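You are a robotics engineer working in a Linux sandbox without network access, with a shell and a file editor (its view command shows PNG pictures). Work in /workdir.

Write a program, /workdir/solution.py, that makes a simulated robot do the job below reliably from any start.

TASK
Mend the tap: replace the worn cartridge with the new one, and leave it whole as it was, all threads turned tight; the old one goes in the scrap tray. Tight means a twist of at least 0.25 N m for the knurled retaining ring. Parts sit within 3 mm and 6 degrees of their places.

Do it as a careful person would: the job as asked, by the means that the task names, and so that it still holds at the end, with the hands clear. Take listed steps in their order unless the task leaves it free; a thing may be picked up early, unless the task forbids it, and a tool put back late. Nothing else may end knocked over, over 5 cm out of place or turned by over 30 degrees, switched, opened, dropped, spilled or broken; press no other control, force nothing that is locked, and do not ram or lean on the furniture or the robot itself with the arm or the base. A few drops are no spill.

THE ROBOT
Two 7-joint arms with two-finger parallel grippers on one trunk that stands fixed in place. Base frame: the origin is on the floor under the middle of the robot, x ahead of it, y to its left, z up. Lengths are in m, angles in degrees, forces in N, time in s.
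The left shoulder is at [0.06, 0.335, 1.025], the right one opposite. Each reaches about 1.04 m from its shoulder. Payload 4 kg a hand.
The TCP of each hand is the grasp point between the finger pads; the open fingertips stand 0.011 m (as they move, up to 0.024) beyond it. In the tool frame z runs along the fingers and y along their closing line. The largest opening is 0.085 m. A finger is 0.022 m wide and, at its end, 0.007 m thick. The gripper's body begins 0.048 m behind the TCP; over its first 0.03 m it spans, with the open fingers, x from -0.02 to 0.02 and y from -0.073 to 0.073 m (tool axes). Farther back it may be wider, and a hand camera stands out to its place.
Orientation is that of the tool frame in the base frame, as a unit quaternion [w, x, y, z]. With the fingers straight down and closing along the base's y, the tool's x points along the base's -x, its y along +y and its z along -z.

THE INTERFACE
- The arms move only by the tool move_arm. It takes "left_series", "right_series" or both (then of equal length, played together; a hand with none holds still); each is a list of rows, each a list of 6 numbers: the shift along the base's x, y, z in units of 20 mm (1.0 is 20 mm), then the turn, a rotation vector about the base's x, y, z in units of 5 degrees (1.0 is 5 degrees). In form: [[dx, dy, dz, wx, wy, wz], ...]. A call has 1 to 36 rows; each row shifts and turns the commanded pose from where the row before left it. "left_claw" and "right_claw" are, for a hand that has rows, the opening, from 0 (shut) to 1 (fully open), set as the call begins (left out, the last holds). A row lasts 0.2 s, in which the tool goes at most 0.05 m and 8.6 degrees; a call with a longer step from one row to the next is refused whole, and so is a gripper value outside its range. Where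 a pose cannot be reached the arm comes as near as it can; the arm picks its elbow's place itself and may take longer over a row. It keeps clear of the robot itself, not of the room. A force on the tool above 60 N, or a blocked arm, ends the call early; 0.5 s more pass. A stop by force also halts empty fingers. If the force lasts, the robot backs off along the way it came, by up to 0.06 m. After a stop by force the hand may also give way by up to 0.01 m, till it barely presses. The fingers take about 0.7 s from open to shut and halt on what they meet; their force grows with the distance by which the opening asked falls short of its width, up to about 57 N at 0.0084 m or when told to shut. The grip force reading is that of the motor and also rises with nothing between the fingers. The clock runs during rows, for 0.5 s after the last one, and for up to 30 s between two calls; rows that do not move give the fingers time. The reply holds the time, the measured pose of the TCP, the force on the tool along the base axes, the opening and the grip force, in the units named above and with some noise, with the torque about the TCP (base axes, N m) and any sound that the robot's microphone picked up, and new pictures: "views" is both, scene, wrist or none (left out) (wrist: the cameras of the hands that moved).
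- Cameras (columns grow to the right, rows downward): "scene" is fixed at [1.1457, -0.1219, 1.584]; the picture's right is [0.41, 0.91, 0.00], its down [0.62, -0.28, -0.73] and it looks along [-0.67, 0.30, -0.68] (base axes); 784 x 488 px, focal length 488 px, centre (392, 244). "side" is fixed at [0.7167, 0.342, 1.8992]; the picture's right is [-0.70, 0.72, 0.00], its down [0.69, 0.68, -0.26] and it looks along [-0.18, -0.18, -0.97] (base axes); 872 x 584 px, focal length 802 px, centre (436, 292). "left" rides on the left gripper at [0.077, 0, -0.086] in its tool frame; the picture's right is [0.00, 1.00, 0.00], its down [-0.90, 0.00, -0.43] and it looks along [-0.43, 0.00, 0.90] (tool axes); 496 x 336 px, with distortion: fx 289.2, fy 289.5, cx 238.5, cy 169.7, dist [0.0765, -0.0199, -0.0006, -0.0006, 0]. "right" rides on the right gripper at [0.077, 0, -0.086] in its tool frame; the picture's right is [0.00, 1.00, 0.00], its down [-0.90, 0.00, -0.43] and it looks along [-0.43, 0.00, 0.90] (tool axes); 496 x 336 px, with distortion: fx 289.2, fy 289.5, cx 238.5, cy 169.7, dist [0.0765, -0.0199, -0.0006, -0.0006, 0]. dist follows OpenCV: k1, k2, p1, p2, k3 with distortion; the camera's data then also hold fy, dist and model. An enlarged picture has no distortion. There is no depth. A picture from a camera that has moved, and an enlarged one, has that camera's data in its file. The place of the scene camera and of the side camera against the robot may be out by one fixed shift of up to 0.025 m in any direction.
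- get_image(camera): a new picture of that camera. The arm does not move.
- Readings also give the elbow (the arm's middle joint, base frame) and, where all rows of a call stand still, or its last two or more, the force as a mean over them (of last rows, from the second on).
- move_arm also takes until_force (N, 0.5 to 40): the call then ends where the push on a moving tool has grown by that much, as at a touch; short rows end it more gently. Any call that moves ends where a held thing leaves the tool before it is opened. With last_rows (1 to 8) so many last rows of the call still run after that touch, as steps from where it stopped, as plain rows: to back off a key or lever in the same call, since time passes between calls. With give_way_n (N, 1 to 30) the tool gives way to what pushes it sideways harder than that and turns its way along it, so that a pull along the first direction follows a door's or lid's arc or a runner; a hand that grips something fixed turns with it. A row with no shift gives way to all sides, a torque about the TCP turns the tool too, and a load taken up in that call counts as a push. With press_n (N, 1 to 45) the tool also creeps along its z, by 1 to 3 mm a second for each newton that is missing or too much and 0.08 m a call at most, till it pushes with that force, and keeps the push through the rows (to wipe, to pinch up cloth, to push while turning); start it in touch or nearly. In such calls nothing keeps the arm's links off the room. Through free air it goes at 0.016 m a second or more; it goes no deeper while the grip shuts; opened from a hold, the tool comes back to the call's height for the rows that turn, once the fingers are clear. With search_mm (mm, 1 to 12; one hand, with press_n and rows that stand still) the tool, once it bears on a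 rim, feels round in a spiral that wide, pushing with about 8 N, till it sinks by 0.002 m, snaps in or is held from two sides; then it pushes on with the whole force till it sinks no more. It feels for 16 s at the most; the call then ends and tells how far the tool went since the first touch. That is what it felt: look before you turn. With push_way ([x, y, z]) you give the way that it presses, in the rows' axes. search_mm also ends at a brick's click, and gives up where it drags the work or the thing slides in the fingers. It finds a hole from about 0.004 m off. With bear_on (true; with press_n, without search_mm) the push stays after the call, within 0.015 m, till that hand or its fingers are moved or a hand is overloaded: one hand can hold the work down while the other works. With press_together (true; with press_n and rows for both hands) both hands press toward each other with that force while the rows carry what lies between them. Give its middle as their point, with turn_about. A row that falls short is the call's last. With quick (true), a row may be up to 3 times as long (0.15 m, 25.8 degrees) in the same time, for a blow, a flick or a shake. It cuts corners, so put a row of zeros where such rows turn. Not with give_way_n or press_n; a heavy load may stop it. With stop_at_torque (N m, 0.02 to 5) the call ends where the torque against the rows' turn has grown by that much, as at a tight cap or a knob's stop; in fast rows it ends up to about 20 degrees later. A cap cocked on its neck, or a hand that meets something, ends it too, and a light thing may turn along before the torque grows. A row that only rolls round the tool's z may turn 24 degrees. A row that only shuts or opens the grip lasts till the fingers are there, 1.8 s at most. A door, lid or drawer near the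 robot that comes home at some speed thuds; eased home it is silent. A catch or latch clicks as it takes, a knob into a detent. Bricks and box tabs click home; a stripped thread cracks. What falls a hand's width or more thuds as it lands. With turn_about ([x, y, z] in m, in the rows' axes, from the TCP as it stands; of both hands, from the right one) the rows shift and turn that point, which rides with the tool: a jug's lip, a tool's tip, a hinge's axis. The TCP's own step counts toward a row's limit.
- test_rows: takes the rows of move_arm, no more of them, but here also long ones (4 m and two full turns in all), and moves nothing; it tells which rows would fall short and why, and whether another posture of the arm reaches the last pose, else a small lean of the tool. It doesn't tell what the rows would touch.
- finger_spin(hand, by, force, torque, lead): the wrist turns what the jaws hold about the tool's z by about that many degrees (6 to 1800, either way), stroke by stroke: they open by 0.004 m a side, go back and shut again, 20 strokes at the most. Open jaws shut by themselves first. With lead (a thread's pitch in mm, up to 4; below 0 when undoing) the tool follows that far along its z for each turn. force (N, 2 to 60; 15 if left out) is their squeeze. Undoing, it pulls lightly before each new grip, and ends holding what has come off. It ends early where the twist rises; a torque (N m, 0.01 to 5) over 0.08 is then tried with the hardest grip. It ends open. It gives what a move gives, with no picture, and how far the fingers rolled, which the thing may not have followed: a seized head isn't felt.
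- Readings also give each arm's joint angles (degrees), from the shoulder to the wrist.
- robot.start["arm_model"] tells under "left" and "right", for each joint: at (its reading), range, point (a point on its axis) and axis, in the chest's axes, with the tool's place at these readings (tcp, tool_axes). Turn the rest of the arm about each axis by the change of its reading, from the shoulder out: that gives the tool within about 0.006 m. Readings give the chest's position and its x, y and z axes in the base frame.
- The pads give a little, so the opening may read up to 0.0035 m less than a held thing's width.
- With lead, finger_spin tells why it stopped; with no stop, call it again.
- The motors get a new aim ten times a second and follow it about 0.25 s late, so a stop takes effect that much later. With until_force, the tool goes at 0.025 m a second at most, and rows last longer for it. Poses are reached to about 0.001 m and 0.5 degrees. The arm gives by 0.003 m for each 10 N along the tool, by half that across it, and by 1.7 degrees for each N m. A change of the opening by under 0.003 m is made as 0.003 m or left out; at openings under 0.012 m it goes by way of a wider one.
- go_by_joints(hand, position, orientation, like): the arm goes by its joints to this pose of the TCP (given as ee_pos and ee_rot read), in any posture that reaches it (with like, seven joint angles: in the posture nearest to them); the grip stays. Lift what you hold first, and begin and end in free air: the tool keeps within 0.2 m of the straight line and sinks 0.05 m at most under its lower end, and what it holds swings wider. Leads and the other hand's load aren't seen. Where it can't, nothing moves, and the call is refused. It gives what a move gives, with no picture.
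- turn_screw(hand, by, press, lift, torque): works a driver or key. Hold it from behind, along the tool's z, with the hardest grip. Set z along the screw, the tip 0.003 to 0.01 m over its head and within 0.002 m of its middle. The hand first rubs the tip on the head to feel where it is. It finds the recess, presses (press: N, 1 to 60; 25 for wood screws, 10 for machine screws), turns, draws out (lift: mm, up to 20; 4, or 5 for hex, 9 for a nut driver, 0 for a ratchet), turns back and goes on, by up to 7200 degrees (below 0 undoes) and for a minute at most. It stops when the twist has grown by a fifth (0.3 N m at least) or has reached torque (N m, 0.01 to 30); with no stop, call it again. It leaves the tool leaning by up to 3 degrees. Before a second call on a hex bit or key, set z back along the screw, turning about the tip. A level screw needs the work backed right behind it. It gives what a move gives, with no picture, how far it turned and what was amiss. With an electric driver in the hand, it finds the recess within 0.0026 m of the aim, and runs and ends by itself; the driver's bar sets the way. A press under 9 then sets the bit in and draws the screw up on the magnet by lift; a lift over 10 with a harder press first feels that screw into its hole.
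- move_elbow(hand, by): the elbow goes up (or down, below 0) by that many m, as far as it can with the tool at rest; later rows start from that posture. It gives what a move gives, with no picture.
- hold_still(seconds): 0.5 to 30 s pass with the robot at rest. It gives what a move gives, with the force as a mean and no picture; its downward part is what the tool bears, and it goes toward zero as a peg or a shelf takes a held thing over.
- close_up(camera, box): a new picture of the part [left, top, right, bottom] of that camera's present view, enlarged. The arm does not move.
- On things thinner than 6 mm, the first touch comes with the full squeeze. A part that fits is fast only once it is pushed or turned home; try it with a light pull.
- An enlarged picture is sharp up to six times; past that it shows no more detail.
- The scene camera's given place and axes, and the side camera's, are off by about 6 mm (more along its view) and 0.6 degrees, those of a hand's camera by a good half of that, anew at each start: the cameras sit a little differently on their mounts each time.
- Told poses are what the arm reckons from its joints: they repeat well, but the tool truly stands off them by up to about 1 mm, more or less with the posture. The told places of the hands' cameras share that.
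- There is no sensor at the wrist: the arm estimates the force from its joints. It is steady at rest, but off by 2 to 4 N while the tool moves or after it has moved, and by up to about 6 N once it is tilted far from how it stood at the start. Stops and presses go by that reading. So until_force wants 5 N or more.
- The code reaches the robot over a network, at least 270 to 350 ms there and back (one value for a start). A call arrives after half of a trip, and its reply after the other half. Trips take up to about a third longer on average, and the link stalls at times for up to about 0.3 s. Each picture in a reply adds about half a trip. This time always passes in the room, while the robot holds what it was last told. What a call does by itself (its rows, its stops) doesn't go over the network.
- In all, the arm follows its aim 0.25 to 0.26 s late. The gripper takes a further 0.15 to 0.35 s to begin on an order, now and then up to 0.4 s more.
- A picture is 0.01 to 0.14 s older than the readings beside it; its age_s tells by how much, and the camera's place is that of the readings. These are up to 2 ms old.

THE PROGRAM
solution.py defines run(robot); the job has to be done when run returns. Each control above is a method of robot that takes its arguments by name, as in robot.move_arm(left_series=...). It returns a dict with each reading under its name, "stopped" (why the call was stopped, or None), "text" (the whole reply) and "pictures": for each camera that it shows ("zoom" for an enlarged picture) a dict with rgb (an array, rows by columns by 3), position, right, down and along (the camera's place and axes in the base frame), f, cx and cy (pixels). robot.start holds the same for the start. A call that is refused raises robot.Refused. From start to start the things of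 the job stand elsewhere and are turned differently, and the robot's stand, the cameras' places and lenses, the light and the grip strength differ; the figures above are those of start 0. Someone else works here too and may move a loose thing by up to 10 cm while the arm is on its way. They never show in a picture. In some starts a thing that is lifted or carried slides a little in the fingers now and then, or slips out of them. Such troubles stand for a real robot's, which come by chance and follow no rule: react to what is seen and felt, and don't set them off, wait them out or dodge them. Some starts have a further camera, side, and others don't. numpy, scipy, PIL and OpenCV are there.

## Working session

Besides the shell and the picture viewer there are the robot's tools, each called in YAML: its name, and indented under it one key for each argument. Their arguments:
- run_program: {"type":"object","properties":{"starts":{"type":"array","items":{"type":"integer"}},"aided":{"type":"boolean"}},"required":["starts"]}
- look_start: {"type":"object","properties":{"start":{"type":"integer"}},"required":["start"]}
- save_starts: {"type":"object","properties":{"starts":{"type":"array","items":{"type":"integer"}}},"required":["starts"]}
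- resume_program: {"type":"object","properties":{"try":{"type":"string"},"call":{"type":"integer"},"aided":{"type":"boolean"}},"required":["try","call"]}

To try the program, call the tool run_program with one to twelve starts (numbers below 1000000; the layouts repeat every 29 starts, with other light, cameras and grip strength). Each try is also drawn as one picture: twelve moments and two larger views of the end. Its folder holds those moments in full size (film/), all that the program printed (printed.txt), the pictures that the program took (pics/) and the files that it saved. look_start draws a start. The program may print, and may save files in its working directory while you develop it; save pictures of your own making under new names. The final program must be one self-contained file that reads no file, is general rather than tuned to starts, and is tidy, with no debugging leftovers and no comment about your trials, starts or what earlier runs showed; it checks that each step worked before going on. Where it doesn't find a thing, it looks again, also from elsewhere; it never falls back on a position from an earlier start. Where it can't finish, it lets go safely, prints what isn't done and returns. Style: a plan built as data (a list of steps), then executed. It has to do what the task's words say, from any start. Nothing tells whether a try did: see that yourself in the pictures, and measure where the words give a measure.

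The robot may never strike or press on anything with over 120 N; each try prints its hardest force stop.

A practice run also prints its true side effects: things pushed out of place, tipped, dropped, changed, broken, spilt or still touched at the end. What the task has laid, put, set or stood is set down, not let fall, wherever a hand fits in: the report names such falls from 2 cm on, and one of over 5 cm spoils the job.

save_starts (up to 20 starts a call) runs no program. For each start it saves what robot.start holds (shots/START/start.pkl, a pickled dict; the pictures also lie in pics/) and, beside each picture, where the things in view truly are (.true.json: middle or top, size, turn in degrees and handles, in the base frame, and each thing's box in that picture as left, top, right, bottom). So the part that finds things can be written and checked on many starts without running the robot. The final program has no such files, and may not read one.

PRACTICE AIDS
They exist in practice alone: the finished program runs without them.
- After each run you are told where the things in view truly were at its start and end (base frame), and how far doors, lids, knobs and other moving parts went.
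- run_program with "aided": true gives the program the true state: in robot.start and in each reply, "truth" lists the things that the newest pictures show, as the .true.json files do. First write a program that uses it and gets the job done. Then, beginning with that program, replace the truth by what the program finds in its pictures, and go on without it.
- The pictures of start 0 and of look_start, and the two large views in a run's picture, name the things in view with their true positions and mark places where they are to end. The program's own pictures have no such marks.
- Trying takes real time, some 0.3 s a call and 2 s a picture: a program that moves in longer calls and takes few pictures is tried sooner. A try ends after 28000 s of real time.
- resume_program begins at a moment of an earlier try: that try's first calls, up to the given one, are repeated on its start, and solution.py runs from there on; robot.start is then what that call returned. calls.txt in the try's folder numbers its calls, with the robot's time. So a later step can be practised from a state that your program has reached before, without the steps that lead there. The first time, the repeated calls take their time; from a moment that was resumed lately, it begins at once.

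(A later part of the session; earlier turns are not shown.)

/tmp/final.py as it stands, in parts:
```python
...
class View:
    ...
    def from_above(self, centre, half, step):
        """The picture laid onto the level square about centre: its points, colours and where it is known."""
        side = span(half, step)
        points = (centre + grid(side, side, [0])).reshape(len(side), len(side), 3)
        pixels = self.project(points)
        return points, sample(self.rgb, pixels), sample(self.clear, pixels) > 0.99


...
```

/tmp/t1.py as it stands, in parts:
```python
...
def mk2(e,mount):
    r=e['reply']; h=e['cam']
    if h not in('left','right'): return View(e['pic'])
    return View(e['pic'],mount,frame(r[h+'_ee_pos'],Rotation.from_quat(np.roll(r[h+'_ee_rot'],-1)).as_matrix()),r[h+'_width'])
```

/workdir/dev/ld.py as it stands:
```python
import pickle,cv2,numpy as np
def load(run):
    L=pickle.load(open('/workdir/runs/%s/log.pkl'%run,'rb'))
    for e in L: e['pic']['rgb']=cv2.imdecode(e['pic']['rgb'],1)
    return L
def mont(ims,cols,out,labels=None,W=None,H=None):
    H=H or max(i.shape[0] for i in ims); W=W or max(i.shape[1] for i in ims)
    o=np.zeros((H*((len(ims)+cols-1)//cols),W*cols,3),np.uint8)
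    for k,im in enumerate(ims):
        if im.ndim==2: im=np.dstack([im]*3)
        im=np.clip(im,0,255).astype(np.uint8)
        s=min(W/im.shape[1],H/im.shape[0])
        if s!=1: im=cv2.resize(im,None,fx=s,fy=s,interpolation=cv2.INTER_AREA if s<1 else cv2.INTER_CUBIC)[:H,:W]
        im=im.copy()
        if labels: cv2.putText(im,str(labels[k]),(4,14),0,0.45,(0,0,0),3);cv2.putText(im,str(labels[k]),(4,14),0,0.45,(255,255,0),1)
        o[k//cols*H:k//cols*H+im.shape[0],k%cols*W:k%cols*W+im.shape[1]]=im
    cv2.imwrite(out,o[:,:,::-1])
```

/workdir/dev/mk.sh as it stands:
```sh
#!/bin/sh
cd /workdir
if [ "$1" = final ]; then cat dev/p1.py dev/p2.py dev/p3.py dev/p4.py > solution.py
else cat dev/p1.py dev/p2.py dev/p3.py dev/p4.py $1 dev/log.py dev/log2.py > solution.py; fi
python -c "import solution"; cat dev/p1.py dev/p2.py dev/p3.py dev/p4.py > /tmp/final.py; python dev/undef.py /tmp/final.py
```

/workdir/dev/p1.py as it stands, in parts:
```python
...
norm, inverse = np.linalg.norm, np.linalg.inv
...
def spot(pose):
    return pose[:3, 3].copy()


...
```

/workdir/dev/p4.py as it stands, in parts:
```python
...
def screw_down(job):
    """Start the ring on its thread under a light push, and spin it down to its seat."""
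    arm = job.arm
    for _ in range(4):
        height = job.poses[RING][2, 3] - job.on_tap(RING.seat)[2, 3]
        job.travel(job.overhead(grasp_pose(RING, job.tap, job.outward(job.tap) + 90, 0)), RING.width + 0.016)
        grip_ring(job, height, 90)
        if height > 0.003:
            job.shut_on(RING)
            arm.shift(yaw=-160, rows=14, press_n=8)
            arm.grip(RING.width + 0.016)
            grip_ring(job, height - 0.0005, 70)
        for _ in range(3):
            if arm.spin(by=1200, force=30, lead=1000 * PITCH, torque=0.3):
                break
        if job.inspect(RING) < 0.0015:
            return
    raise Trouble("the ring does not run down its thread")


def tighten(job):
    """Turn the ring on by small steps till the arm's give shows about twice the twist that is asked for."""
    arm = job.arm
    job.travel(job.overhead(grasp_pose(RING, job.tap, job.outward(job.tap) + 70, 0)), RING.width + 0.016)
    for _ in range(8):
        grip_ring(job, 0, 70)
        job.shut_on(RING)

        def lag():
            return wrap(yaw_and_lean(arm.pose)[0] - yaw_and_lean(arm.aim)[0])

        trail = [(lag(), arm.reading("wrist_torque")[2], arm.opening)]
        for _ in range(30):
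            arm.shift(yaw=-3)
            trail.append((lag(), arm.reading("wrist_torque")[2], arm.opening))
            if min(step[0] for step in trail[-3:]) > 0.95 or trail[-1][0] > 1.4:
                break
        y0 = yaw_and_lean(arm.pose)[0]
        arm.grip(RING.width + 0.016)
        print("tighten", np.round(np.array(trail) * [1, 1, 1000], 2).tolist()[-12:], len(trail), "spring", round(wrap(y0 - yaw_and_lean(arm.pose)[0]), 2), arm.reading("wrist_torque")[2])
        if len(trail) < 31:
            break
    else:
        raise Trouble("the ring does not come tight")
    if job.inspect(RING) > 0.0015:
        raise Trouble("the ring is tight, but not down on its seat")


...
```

View /tmp/v/m.png

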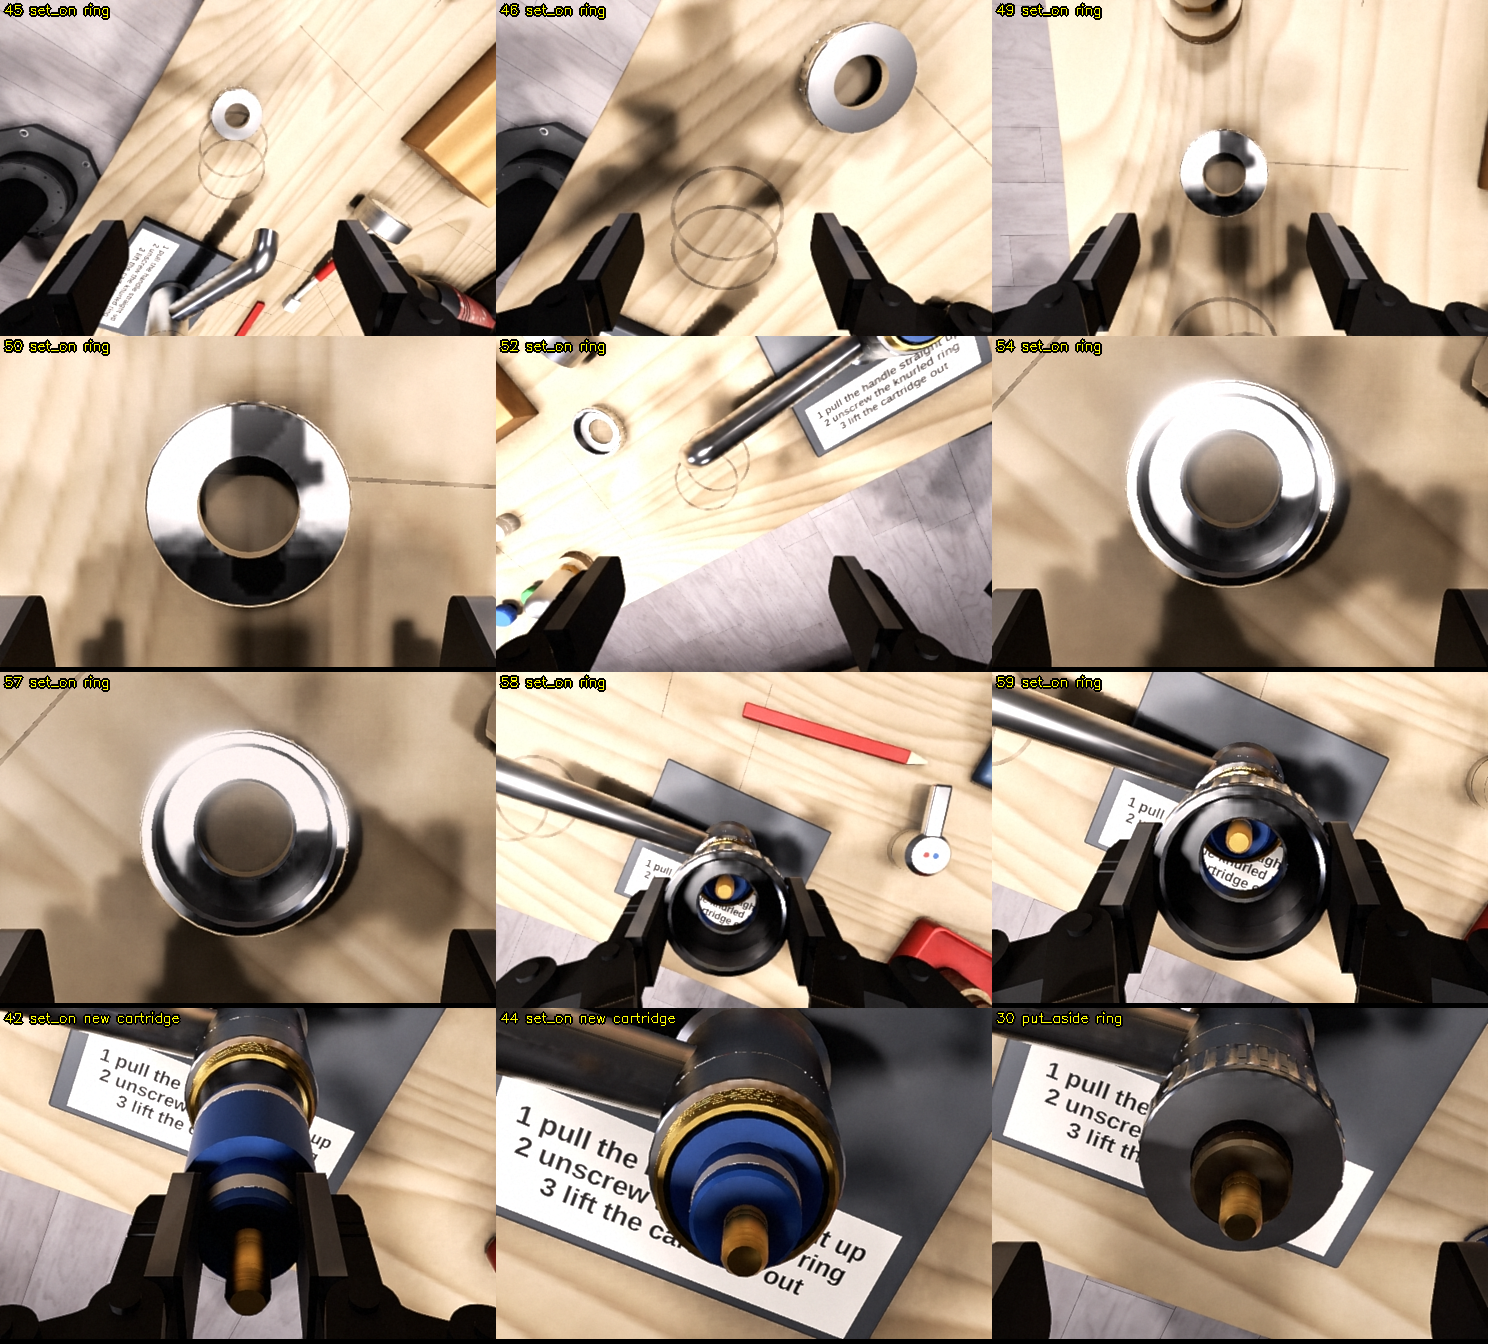

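```bash
cd /workdir; sed -i 's/job.inspect(RING) < 0.0015/job.inspect(RING) < 0.003/; s/job.inspect(RING) > 0.0015/job.inspect(RING) > 0.003/' dev/p4.py; dev/mk.sh >/dev/null; cat > dev/tr.sh <<'E'
#!/bin/sh
# show only notes and stops of a trace
grep -E "^#|heard|stopped|REFUSED|finger_sp" /workdir/runs/$1/trace.txt | grep -vE "^# (done|tap True|grasp)" | cut -c1-${2:-200}
E
chmod +x dev/tr.sh
```

```text
(no output)
```

run_program:
  starts: [0,2]
  aided: true

```text
start 0: the program ran to its end; ended at 270 s after 135 calls; force stops 0; side effects: none; picture: runs/020_start0/film.png
truly, at the start (base frame, m): new cartridge middle [0.637, 0.143, 0.885], turned -108.0 degrees; knurled retaining ring middle [0.583, 0.329, 0.962], turned -45.0 degrees; mixer handle middle [0.569, 0.344, 0.991], turned -45.0 degrees; mixer tap scrap top [0.829, 0.176, 0.854], turned -53.0 degrees; water hammer damper middle [0.237, 0.598, 0.896], turned -45.0 degrees; mixer tap middle [0.537, 0.354, 0.912], turned -45.0 degrees; damper holder middle [0.237, 0.598, 0.858], turned -45.0 degrees; spotlight with spliced lead middle [0.588, 0.545, 0.88], turned -41.0 degrees; stop end middle [0.286, 0.682, 0.866], turned -45.0 degrees; green handwheel middle [0.182, 0.646, 0.861], turned -45.0 degrees
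truly, at the end (base frame, m): new cartridge middle [0.637, 0.143, 0.885], turned -108.0 degrees; knurled retaining ring middle [0.583, 0.329, 0.962], turned -45.0 degrees; mixer handle middle [0.502, 0.562, 0.885], turned -134.0 degrees; worn cartridge middle [0.583, 0.329, 0.963], turned -45.0 degrees; mixer tap scrap top [0.829, 0.176, 0.854], turned -53.0 degrees; water hammer damper middle [0.237, 0.598, 0.896], turned -45.0 degrees; damper holder middle [0.237, 0.598, 0.858], turned -45.0 degrees; stop end middle [0.286, 0.682, 0.866], turned -45.0 degrees; green handwheel middle [0.182, 0.646, 0.861], turned -45.0 degrees; appliance valve middle [0.238, 0.721, 0.881], turned -20.0 degrees; spotlight with spliced lead middle [0.582, 0.539, 0.88], turned -41.0 degrees
truly, parts that move: handles drawer slides from 0 (shut) to 359 (open) mm: 0 at the start, 0 to 0 on the way, 0 at the end; appliance tester switch turns from 0 (shut) to 24 (open) degrees: -0 at the start, -0 to -0 on the way, -0 at the end; vice jaw slides from 0 (shut) to 60 (open) mm: 30 at the start, 30 to 30 on the way, 30 at the end; appliance test button slides from 0 (shut) to 4 (open) mm: -0 at the start, -0 to -0 on the way, -0 at the end; vice handle turns from 0 (shut) to 3600 (open) degrees: 1800 at the start, 1800 to 1800 on the way, 1800 at the end; heat gun switch turns from 0 (shut) to 24 (open) degrees: -0 at the start, -0 to -0 on the way, -0 at the end; abrasives drawer slides from 0 (shut) to 359 (open) mm: 0 at the start, 0 to 0 on the way, 0 at the end; palm sander switch turns from 0 (shut) to 24 (open) degrees: 0 at the start, 0 to 0 on the way, 0 at the end
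pull the handle off: the handle is not to be seen
pull the handle off: the handle is not to be seen
pull the handle off: the handle is not to be seen
pull the handle off: the handle is not to be seen
pull the handle off: the handle is not to be seen
not done: pull the handle off; unscrew the ring; put the worn cartridge in the scrap tray; put the new cartridge in; set the ring on; screw the ring down; tighten the ring; set the handle on; press the handle home; take the hands clear

start 2: the program ran to its end; ended at 731 s after 334 calls; force stops 0; side effects: none; picture: runs/020_start2/film.png
truly, at the start (base frame, m): new cartridge middle [0.347, -0.186, 0.885], turned -13.0 degrees; knurled retaining ring middle [0.541, -0.088, 0.962], turned -135.0 degrees; mixer handle middle [0.556, -0.073, 0.991], turned -135.0 degrees; mixer tap scrap top [0.39, -0.299, 0.854], turned -134.0 degrees; mixer tap middle [0.567, -0.041, 0.912], turned -135.0 degrees; vice jaw middle [0.459, -0.489, 0.931], slid to 0.03 (shut 0.0, open 0.06); scrap tray middle [0.39, -0.299, 0.864], turned -134.0 degrees; vice handle middle [0.4, -0.547, 0.925], turned to 1800.0 degrees (shut 0.0, open 3600.0); flat pencil middle [0.603, -0.219, 0.853], turned -127.0 degrees
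truly, at the end (base frame, m): new cartridge middle [0.541, -0.089, 0.963], turned -6.0 degrees; knurled retaining ring middle [0.541, -0.088, 0.962], turned -134.0 degrees; mixer handle middle [0.556, -0.073, 0.991], turned -134.0 degrees; worn cartridge middle [0.39, -0.297, 0.89], turned -157.0 degrees; mixer tap scrap top [0.39, -0.299, 0.854], turned -134.0 degrees; vice handle middle [0.4, -0.547, 0.925], turned to 1800.0 degrees (shut 0.0, open 3600.0); vice jaw middle [0.459, -0.489, 0.931], slid to 0.03 (shut 0.0, open 0.06); scrap tray middle [0.39, -0.299, 0.864], turned -134.0 degrees
truly, parts that move: vice jaw slides from 0 (shut) to 60 (open) mm: 30 at the start, 30 to 30 on the way, 30 at the end; vice handle turns from 0 (shut) to 3600 (open) degrees: 1800 at the start, 1800 to 1800 on the way, 1800 at the end; handles drawer slides from 0 (shut) to 359 (open) mm: 0 at the start, 0 to 0 on the way, 0 at the end; appliance tester switch turns from 0 (shut) to 24 (open) degrees: -0 at the start, -0 to -0 on the way, -0 at the end; appliance test button slides from 0 (shut) to 4 (open) mm: -0 at the start, -0 to -0 on the way, -0 at the end; wedges drawer slides from 0 (shut) to 133 (open) mm: 0 at the start, 0 to 0 on the way, 0 at the end; fuses drawer slides from 0 (shut) to 133 (open) mm: 0 at the start, 0 to 0 on the way, 0 at the end; spares drawer slides from 0 (shut) to 133 (open) mm: 0 at the start, 0 to 0 on the way, 0 at the end
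put the new cartridge in: the new cartridge stands too high
put the new cartridge in: it slipped out of the fingers
put the new cartridge in: the new cartridge stands too high
put the new cartridge in: the new cartridge stands too high
tighten [[-0.02, 0.33, 49.2], [1.19, 0.54, 49.2], [1.2, 0.86, 49.2], [1.52, 0.76, 49.6]] 4 spring 1.38 0.0
```

```bash
cd /workdir; dev/tr.sh 020_start0 | head -30; echo; dev/tr.sh 020_start2 230
```

```text
# STEP find_tap
# STEP measure_tap
# mount [-1.21, -4.74, 1.67, 0.17, 0.14, 0.22] tap [0.5832, 0.3279, 0.9617] tilt 0.04 [0.583, 0.329, 0.962]
# STEP find_loose_things
# find new cartridge [0.79] [0.6362, 0.1404, 0.849] tilt 0.0 err [-0.8, -2.6, -1.0] true tilt 0
# find new cartridge [0.78] [0.6368, 0.1399, 0.8492] tilt 0.0 err [-0.2, -3.1, -0.8] true tilt 0
# find new cartridge [0.23] None
# find new cartridge [0.68] [0.635, 0.1425, 0.8492] tilt 0.0 err [-2.0, -0.5, -0.8] true tilt 0
# find new cartridge [0.21] None
# find new cartridge [0.64] [0.6349, 0.1393, 0.8494] tilt 0.0 err [-2.1, -3.7, -0.6] true tilt 0
# STEP put_aside handle
# find handle [0.77, 0.33, 0.34, 0.34] [0.5835, 0.3274, 0.9732] tilt 0.0 err [-0.3, -1.7, -0.8] true tilt 0 yaw err 1.4
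# pin handle [0.86] [0.5834, 0.3276, 0.9738] tilt 0.0 err [-0.4, -1.5, -0.2] true tilt 0 yaw err 1.4 over seat 0.1 off axis 0.2
42 t96 move_arm series=[0.0, 0.0, 30.0, 0.0, 0.0, 0.0] -> [0.5834, 0.3285, 1.03] y-55.1 l0.4 F[-0.1, 1.0, -3.3] w0.0391 g54 j3 21 ['heard: pop']
# place handle [0.226, -0.085, -0.0] room 0.089 gap 0.033
# find handle [0.22, 0.24, 0.28] None
# find handle [0.37, 0.29, 0.28] None
# find handle [0.27, 0.23, 0.31] None
# find handle [0.33, 0.29, 0.29] None
# find handle [0.32, 0.24, 0.25] None
# find handle [0.12, 0.36, 0.22, 0.31] None
# find handle [0.27, 0.39, 0.31] None
# pull the handle off: the handle is not to be seen
# STEP recover
# STEP put_aside handle
# find handle [0.21, 0.24, 0.29] None
# find handle [0.35, 0.33, 0.28] None
# find handle [0.23, 0.23, 0.38] None
# find handle [0.35, 0.29, 0.32] None
# find handle [0.33, 0.25, 0.26] None

# STEP find_tap
# STEP measure_tap
# mount [0.03, 4.1, 3.5, -0.18, 0.02, 0.23] tap [0.5416, -0.0891, 0.9632] tilt 0.09 [0.541, -0.088, 0.962]
# STEP find_loose_things
# find new cartridge [0.58] [0.3471, -0.186, 0.8509] tilt 0.0 err [0.1, 0.0, 0.9] true tilt 0
# find new cartridge [0.28] None
# find new cartridge [0.6] [0.3467, -0.1858, 0.8505] tilt 0.0 err [-0.3, 0.2, 0.5] true tilt 0
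# find new cartridge [0.62] [0.3467, -0.186, 0.8505] tilt 0.0 err [-0.3, -0.0, 0.5] true tilt 0
# find new cartridge [0.57] [0.3475, -0.1861, 0.8513] tilt 0.0 err [0.5, -0.1, 1.3] true tilt 0
# STEP put_aside handle
# find handle [0.66, 0.33, 0.34, 0.35] [0.5412, -0.0894, 0.9745] tilt 0.0 err [0.0, -1.5, 0.5] true tilt 0 yaw err 1.5
# pin handle [0.77] [0.5411, -0.0895, 0.9745] tilt 0.0 err [-0.0, -1.6, 0.5] true tilt 0 yaw err 1.7 over seat -0.7 off axis 0.5
40 t97 move_arm series=[0.0, 0.0, 30.0, 0.0, 0.0, 0.0] -> [0.5419, -0.0904, 1.0298] y-144.7 l0.2 F[-0.7, 2.0, -1.5] w0.0392 g43 j3 -6 ['heard: pop']
# place handle [-0.016, -0.215, 0.0] room 0.074 gap 0.027
# find handle [0.68, 0.26, 0.25] [0.6844, -0.2538, 0.8515] tilt 0.0 err [1.0, -0.3, 1.5] true tilt 0 yaw err 0.7
# STEP put_aside ring
# find ring [0.52, 0.41, 0.46, 0.33] [0.5421, -0.0894, 0.9556] tilt 0.0 err [1.1, -1.4, 3.6] true tilt 0
# pin ring [0.58] [0.5415, -0.0891, 0.953] tilt 0.0 err [0.5, -1.1, 1.0] true tilt 0 over seat -0.2 off axis 0.5
# place ring [-0.107, -0.283, 0.0] room 0.070 gap 0.021
# find ring [0.74, 0.3, 0.32] [0.6667, -0.3648, 0.852] tilt 0.0 err [1.7, -0.8, 2.0] true tilt 0
# STEP scrap worn cartridge
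# find worn cartridge [0.61, 0.36, 0.39, 0.35] [0.5428, -0.0896, 0.9315] tilt 0.0 err [1.8, -0.6, 3.5] true tilt 0
# pin worn cartridge [0.6] [0.5424, -0.0893, 0.9308] tilt 0.0 err [1.4, -0.3, 2.8] true tilt 0 over seat 1.6 off axis 0.5
# STEP set_on new cartridge
# find new cartridge [0.53, 0.61, 0.35] [0.3476, -0.1874, 0.8505] tilt 0.0 err [0.6, -1.4, 0.5] true tilt 0
# pin new cartridge [0.68] [0.3476, -0.1873, 0.8505] tilt 0.0 err [0.6, -1.3, 0.5] true tilt 0 over seat -78.7 off axis 217.6
# held new cartridge q 0.62 [0.5431, -0.0897, 0.9811] tilt 1.3 err [0.1, -0.7, 0.1] true tilt 0 vs expected [-0.1, 1.0, 0.4]
# find new cartridge [0.62, 0.41, 0.41, 0.33] [0.5441, -0.0881, 0.9347] tilt 0.0 err [3.1, -0.1, 6.7] true tilt 0
# pin new cartridge [0.57] [0.5442, -0.0881, 0.9343] tilt 0.0 err [3.2, -0.1, 6.3] true tilt 0 over seat 5.0 off axis 2.4
# put the new cartridge in: the new cartridge stands too high
# STEP recover
# STEP set_on new cartridge
# find new cartridge [0.57, 0.39, 0.37, 0.31] [0.5441, -0.088, 0.9345] tilt 0.0 err [3.1, -0.0, 6.5] true tilt 0
# pin new cartridge [0.58] [0.5441, -0.0878, 0.9338] tilt 0.0 err [3.1, 0.2, 5.8] true tilt 0 over seat 4.6 off axis 2.6
170 t365 move_arm series=[0.0, 0.0, 30.0, 0.0, 0.0, 0.0] -> [0.5445, -0.0883, 1.0117] y-152.8 l0.2 F[0.4, 0.8, -1.2] w0.0092 g44 j3 -62 ['stopped in row 8 (right hand): the held thing left the tool; the commanded pose is now the m
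# put the new cartridge in: it slipped out of the fingers
# STEP recover
# STEP set_on new cartridge
# find new cartridge [0.63, 0.42, 0.4, 0.31] [0.5436, -0.0884, 0.9338] tilt 0.0 err [2.6, -0.4, 5.8] true tilt 0
# pin new cartridge [0.66] [0.5428, -0.0885, 0.9326] tilt 0.0 err [1.8, -0.5, 4.6] true tilt 0 over seat 3.4 off axis 1.0
# held new cartridge q 0.69 [0.541, -0.0905, 0.973] tilt 1.2 err [-0.0, -0.5, 0.0] true tilt 0 vs expected [-1.6, 0.5, 8.6]
# find new cartridge [0.63, 0.44, 0.44, 0.33] [0.5436, -0.0888, 0.9323] tilt 0.0 err [1.6, 0.2, 4.3] true tilt 0
# pin new cartridge [0.6] [0.5436, -0.0888, 0.9335] tilt 0.0 err [1.6, 0.2, 5.5] true tilt 0 over seat 4.2 off axis 1.7
# put the new cartridge in: the new cartridge stands too high
# STEP recover
# STEP set_on new cartridge
# find new cartridge [0.61, 0.39, 0.41, 0.34] [0.5437, -0.0888, 0.933] tilt 0.0 err [1.7, 0.2, 5.0] true tilt 0
# pin new cartridge [0.64] [0.5435, -0.0888, 0.9331] tilt 0.0 err [1.5, 0.2, 5.1] true tilt 0 over seat 3.9 off axis 1.9
# held new cartridge q 0.58 [0.5399, -0.0909, 0.9751] tilt 2.1 err [-0.1, 0.1, -0.9] true tilt 1 vs expected [-2.6, 0.5, 6.1]
# find new cartridge [0.63, 0.42, 0.42, 0.34] [0.5433, -0.0884, 0.9349] tilt 0.0 err [2.3, -0.4, 6.9] true tilt 0
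# pin new cartridge [0.65] [0.5426, -0.0887, 0.9337] tilt 0.0 err [1.6, -0.7, 5.7] true tilt 0 over seat 4.5 off axis 0.9
# put the new cartridge in: the new cartridge stands too high
# STEP recover
# STEP set_on new cartridge
# find new cartridge [0.6, 0.4, 0.4, 0.38] [0.5429, -0.0886, 0.9328] tilt 0.0 err [1.9, -0.6, 4.8] true tilt 0
# pin new cartridge [0.64] [0.5422, -0.0889, 0.9319] tilt 0.0 err [1.2, -0.9, 3.9] true tilt 0 over seat 2.7 off axis 0.6
# held new cartridge q 0.69 [0.5407, -0.09, 0.977] tilt 1.3 err [-0.3, -1.0, 0.0] true tilt 0 vs expected [-0.9, 0.1, 3.5]
# find new cartridge [0.61, 0.41, 0.41, 0.36] [0.5432, -0.0894, 0.9306] tilt 0.0 err [2.2, -0.4, 2.6] true tilt 0
# pin new cartridge [0.64] [0.5432, -0.0893, 0.9326] tilt 0.0 err [2.2, -0.3, 4.6] true tilt 0 over seat 3.4 off axis 1.2
# STEP set_on ring
# find ring [0.72, 0.33, 0.35] [0.6666, -0.3646, 0.852] tilt 0.0 err [1.6, -0.6, 2.0] true tilt 0
# pin ring [0.73] [0.6659, -0.3651, 0.852] tilt 0.0 err [0.9, -1.1, 2.0] true tilt 0 over seat -101.2 off axis 302.4
# held ring q 0.82 [0.5432, -0.0895, 1.0115] tilt 2.0 err [1.2, -0.5, 2.5] true tilt 0 vs expected [0.7, 1.3, -0.9]
# find ring [0.53, 0.47, 0.4, 0.31] [0.5411, -0.0901, 0.9558] tilt 0.0 err [0.1, -2.1, -0.2] true tilt 0
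# pin ring [0.58] [0.5415, -0.0894, 0.9574] tilt 0.0 err [0.5, -1.4, 1.4] true tilt 0 over seat 4.1 off axis 0.4
# STEP screw_down
278 t634 finger_sp by=1200 force=30 lead=1.5 torque=0.3 -> [0.541, -0.0883, 0.9759] y127.6 l0.3 F[-0.9, 1.6, 1.4] w0.0748 g0 j3 1 ['fingers rolled: 911.0', 'strokes: 7', 'stopped: the twist at the wrist rose to the torque asked fo
# find ring [0.62, 0.49, 0.42, 0.3] [0.5416, -0.0899, 0.9526] tilt 0.0 err [0.6, -1.9, 0.6] true tilt 0
# pin ring [0.58] [0.5418, -0.0894, 0.9531] tilt 0.0 err [0.8, -1.4, 1.1] true tilt 0 over seat -0.2 off axis 0.3
# STEP tighten
# tighten [[-0.02, 0.33, 49.2], [1.19, 0.54, 49.2], [1.2, 0.86, 49.2], [1.52, 0.76, 49.6]] 4 spring 1.38 0.0
# find ring [0.58, 0.47, 0.4, 0.27] [0.5415, -0.0896, 0.9532] tilt 0.0 err [0.5, -1.6, 1.2] true tilt 0
# pin ring [0.56] [0.5417, -0.0892, 0.9532] tilt 0.0 err [0.7, -1.2, 1.2] true tilt 0 over seat -0.1 off axis 0.2
# STEP set_on handle
# find handle [0.66, 0.3, 0.24] [0.684, -0.2535, 0.851] tilt 0.0 err [0.6, -0.0, 1.0] true tilt 0 yaw err 0.7
# pin handle [0.74] [0.6843, -0.254, 0.851] tilt 0.0 err [0.9, -0.4, 1.0] true tilt 0 yaw err 0.8 over seat -124.2 off axis 218.0
# held handle q 0.75 [0.5414, -0.09, 1.0103] tilt 0.7 err [0.5, -0.4, 2.3] true tilt 1 yaw err -2.1 vs expected [-0.5, 0.6, 0.9]
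# find handle [0.67, 0.33, 0.28, 0.35] [0.5415, -0.0897, 0.9749] tilt 0.0 err [0.1, -1.6, -0.1] true tilt 0 yaw err 1.6
# pin handle [0.75] [0.5415, -0.0895, 0.9752] tilt 0.0 err [0.1, -1.4, 0.2] true tilt 0 yaw err 1.3 over seat -0.0 off axis 0.5
# STEP press_home
325 t714 move_arm n=35 series=[0.0, 0.0, 0.0, 0.0, 0.0, 0.0] -> [0.5414, -0.0886, 1.0316] y-152.9 l0.7 F[-8.7, -3.2, 35.5] w0.0000 g34 j3 -14 ['heard: snap']
# find handle [0.61, 0.29, 0.3, 0.32] [0.5416, -0.0894, 0.9744] tilt 0.0 err [0.2, -1.3, 0.4] true tilt 0 yaw err -2.2
# pin handle [0.76] [0.5415, -0.0893, 0.9742] tilt 0.0 err [0.0, -1.2, 0.2] true tilt 0 yaw err -1.8 over seat -1.1 off axis 0.6
# STEP stand_clear
```

View /workdir/runs/020_start0/film.png

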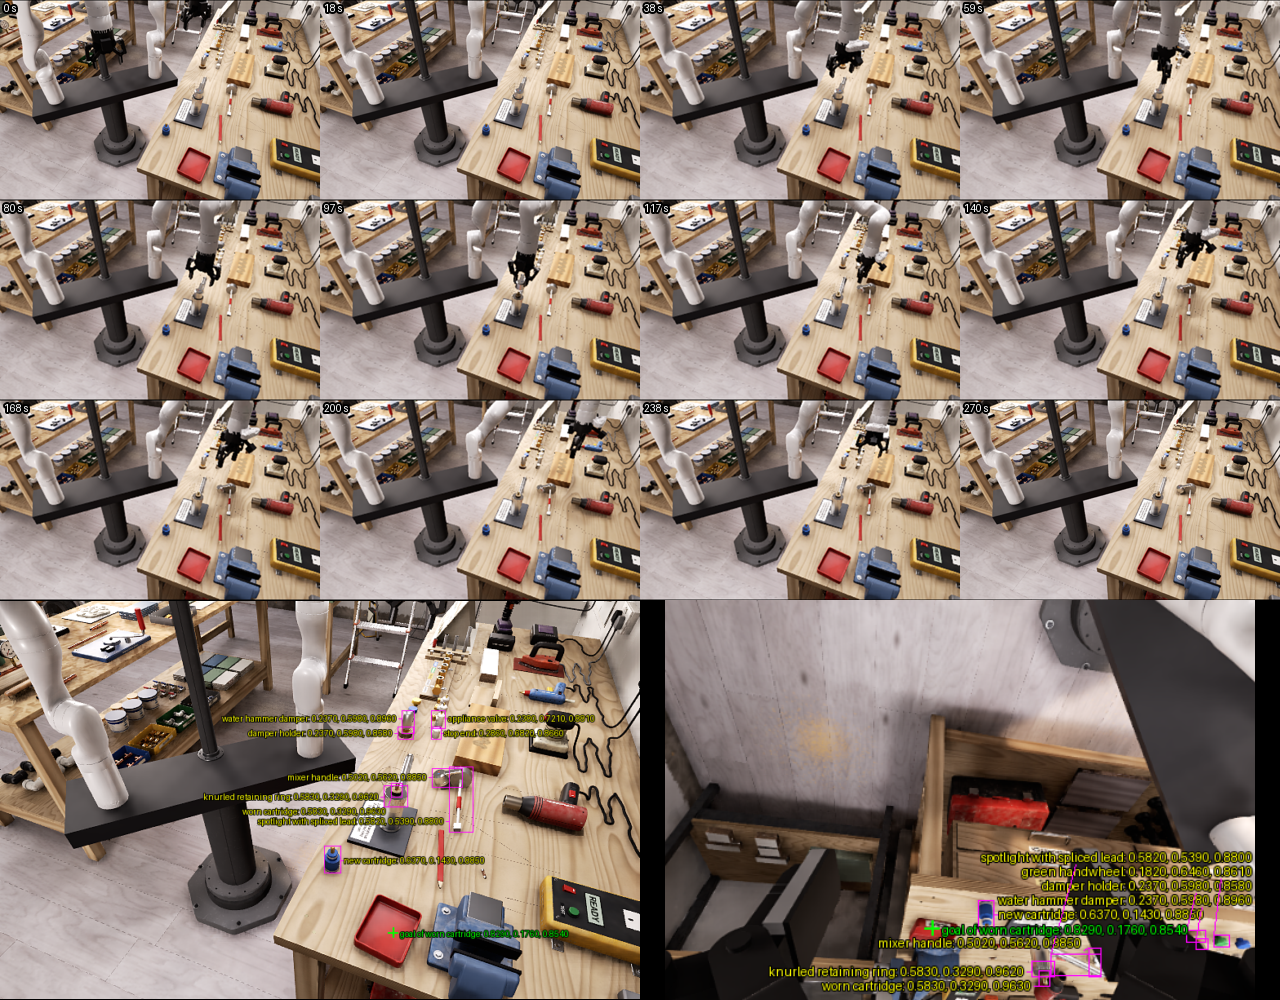

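```bash
cd /workdir; cat > /tmp/g1.py <<'E'
exec(open('/tmp/t1.py').read())
import pickle
run=sys.argv[1]
L=load(run); S=pickle.load(open('/workdir/runs/%s/state.pkl'%run,'rb'))
ims=[];lab=[]
for i,e in enumerate(L):
    if e['zoom'] or e['cam']!=S['arm'] or not e['tag'].startswith(('measure','find_loose')): continue
    v=mk2(e,S['mount']); p,rgb,k=v.from_above(spot(S['tap']),0.42,0.002)
    ims.append(rgb*k[...,None]); lab.append(i)
g=cv2.imread('/workdir/runs/%s/my_ground_handle.png'%run)[...,::-1]
ims=ims[:11]+[g]; lab=lab[:11]+['map']
mont(ims,4,'/tmp/v/m.png',lab,421,421)
E
python /tmp/g1.py 020_start0
```

```text
(no output)
```

View /tmp/v/m.png

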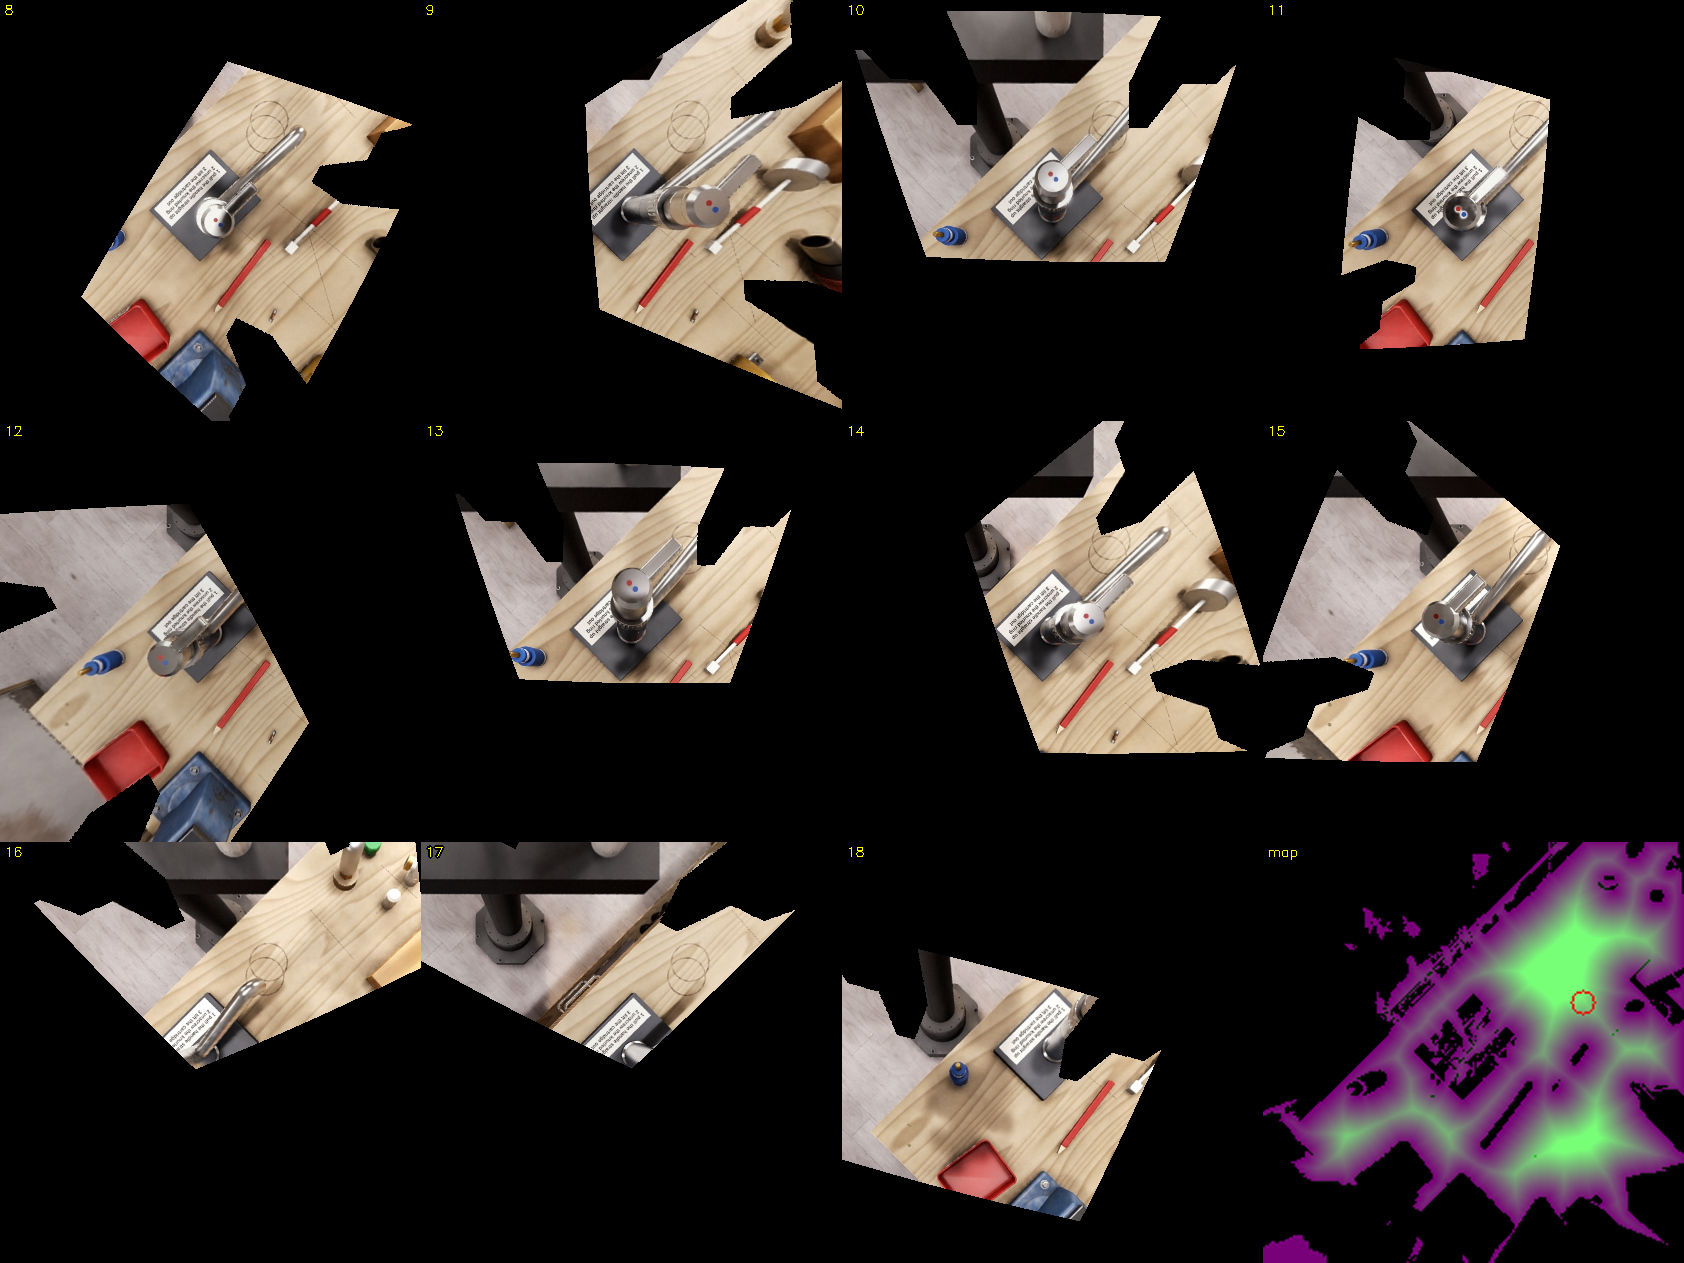

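```bash
cd /workdir; cat > /tmp/g2.py <<'E'
exec(open('/tmp/t1.py').read())
import pickle
ims=[];lab=[]
for run,idx in (('020_start0',(9,14,18)),('019_start7',(9,16)),('020_start2',(9,14))):
  L=load(run); S=pickle.load(open('/workdir/runs/%s/state.pkl'%run,'rb'))
  for i in idx:
    v=mk2(L[i],S['mount']); p,rgb,k=v.from_above(spot(S['tap']),0.42,0.002)
    rgb=cv2.morphologyEx(rgb,cv2.MORPH_CLOSE,np.ones((3,3)))
    lg=np.log(cv2.GaussianBlur(rgb,(0,0),0.8)+10)
    warm=lg[...,0]-lg[...,2]; rg=lg[...,0]-lg[...,1]
    g=norm(np.dstack(np.gradient(lg[...,2])),axis=2)
    cm=lambda a,lo,hi: cv2.applyColorMap((np.clip((a-lo)/(hi-lo),0,1)*255).astype(np.uint8),cv2.COLORMAP_JET)[...,::-1]*k[...,None]
    ims+=[rgb*k[...,None],cm(warm,0,0.8),cm(g,0,0.15)]; lab+=[run+' %d'%i,'warm','grad']
mont(ims[:18],6,'/tmp/v/m.png',lab,330,330)
E
python /tmp/g2.py
```

```text
(no output)
```

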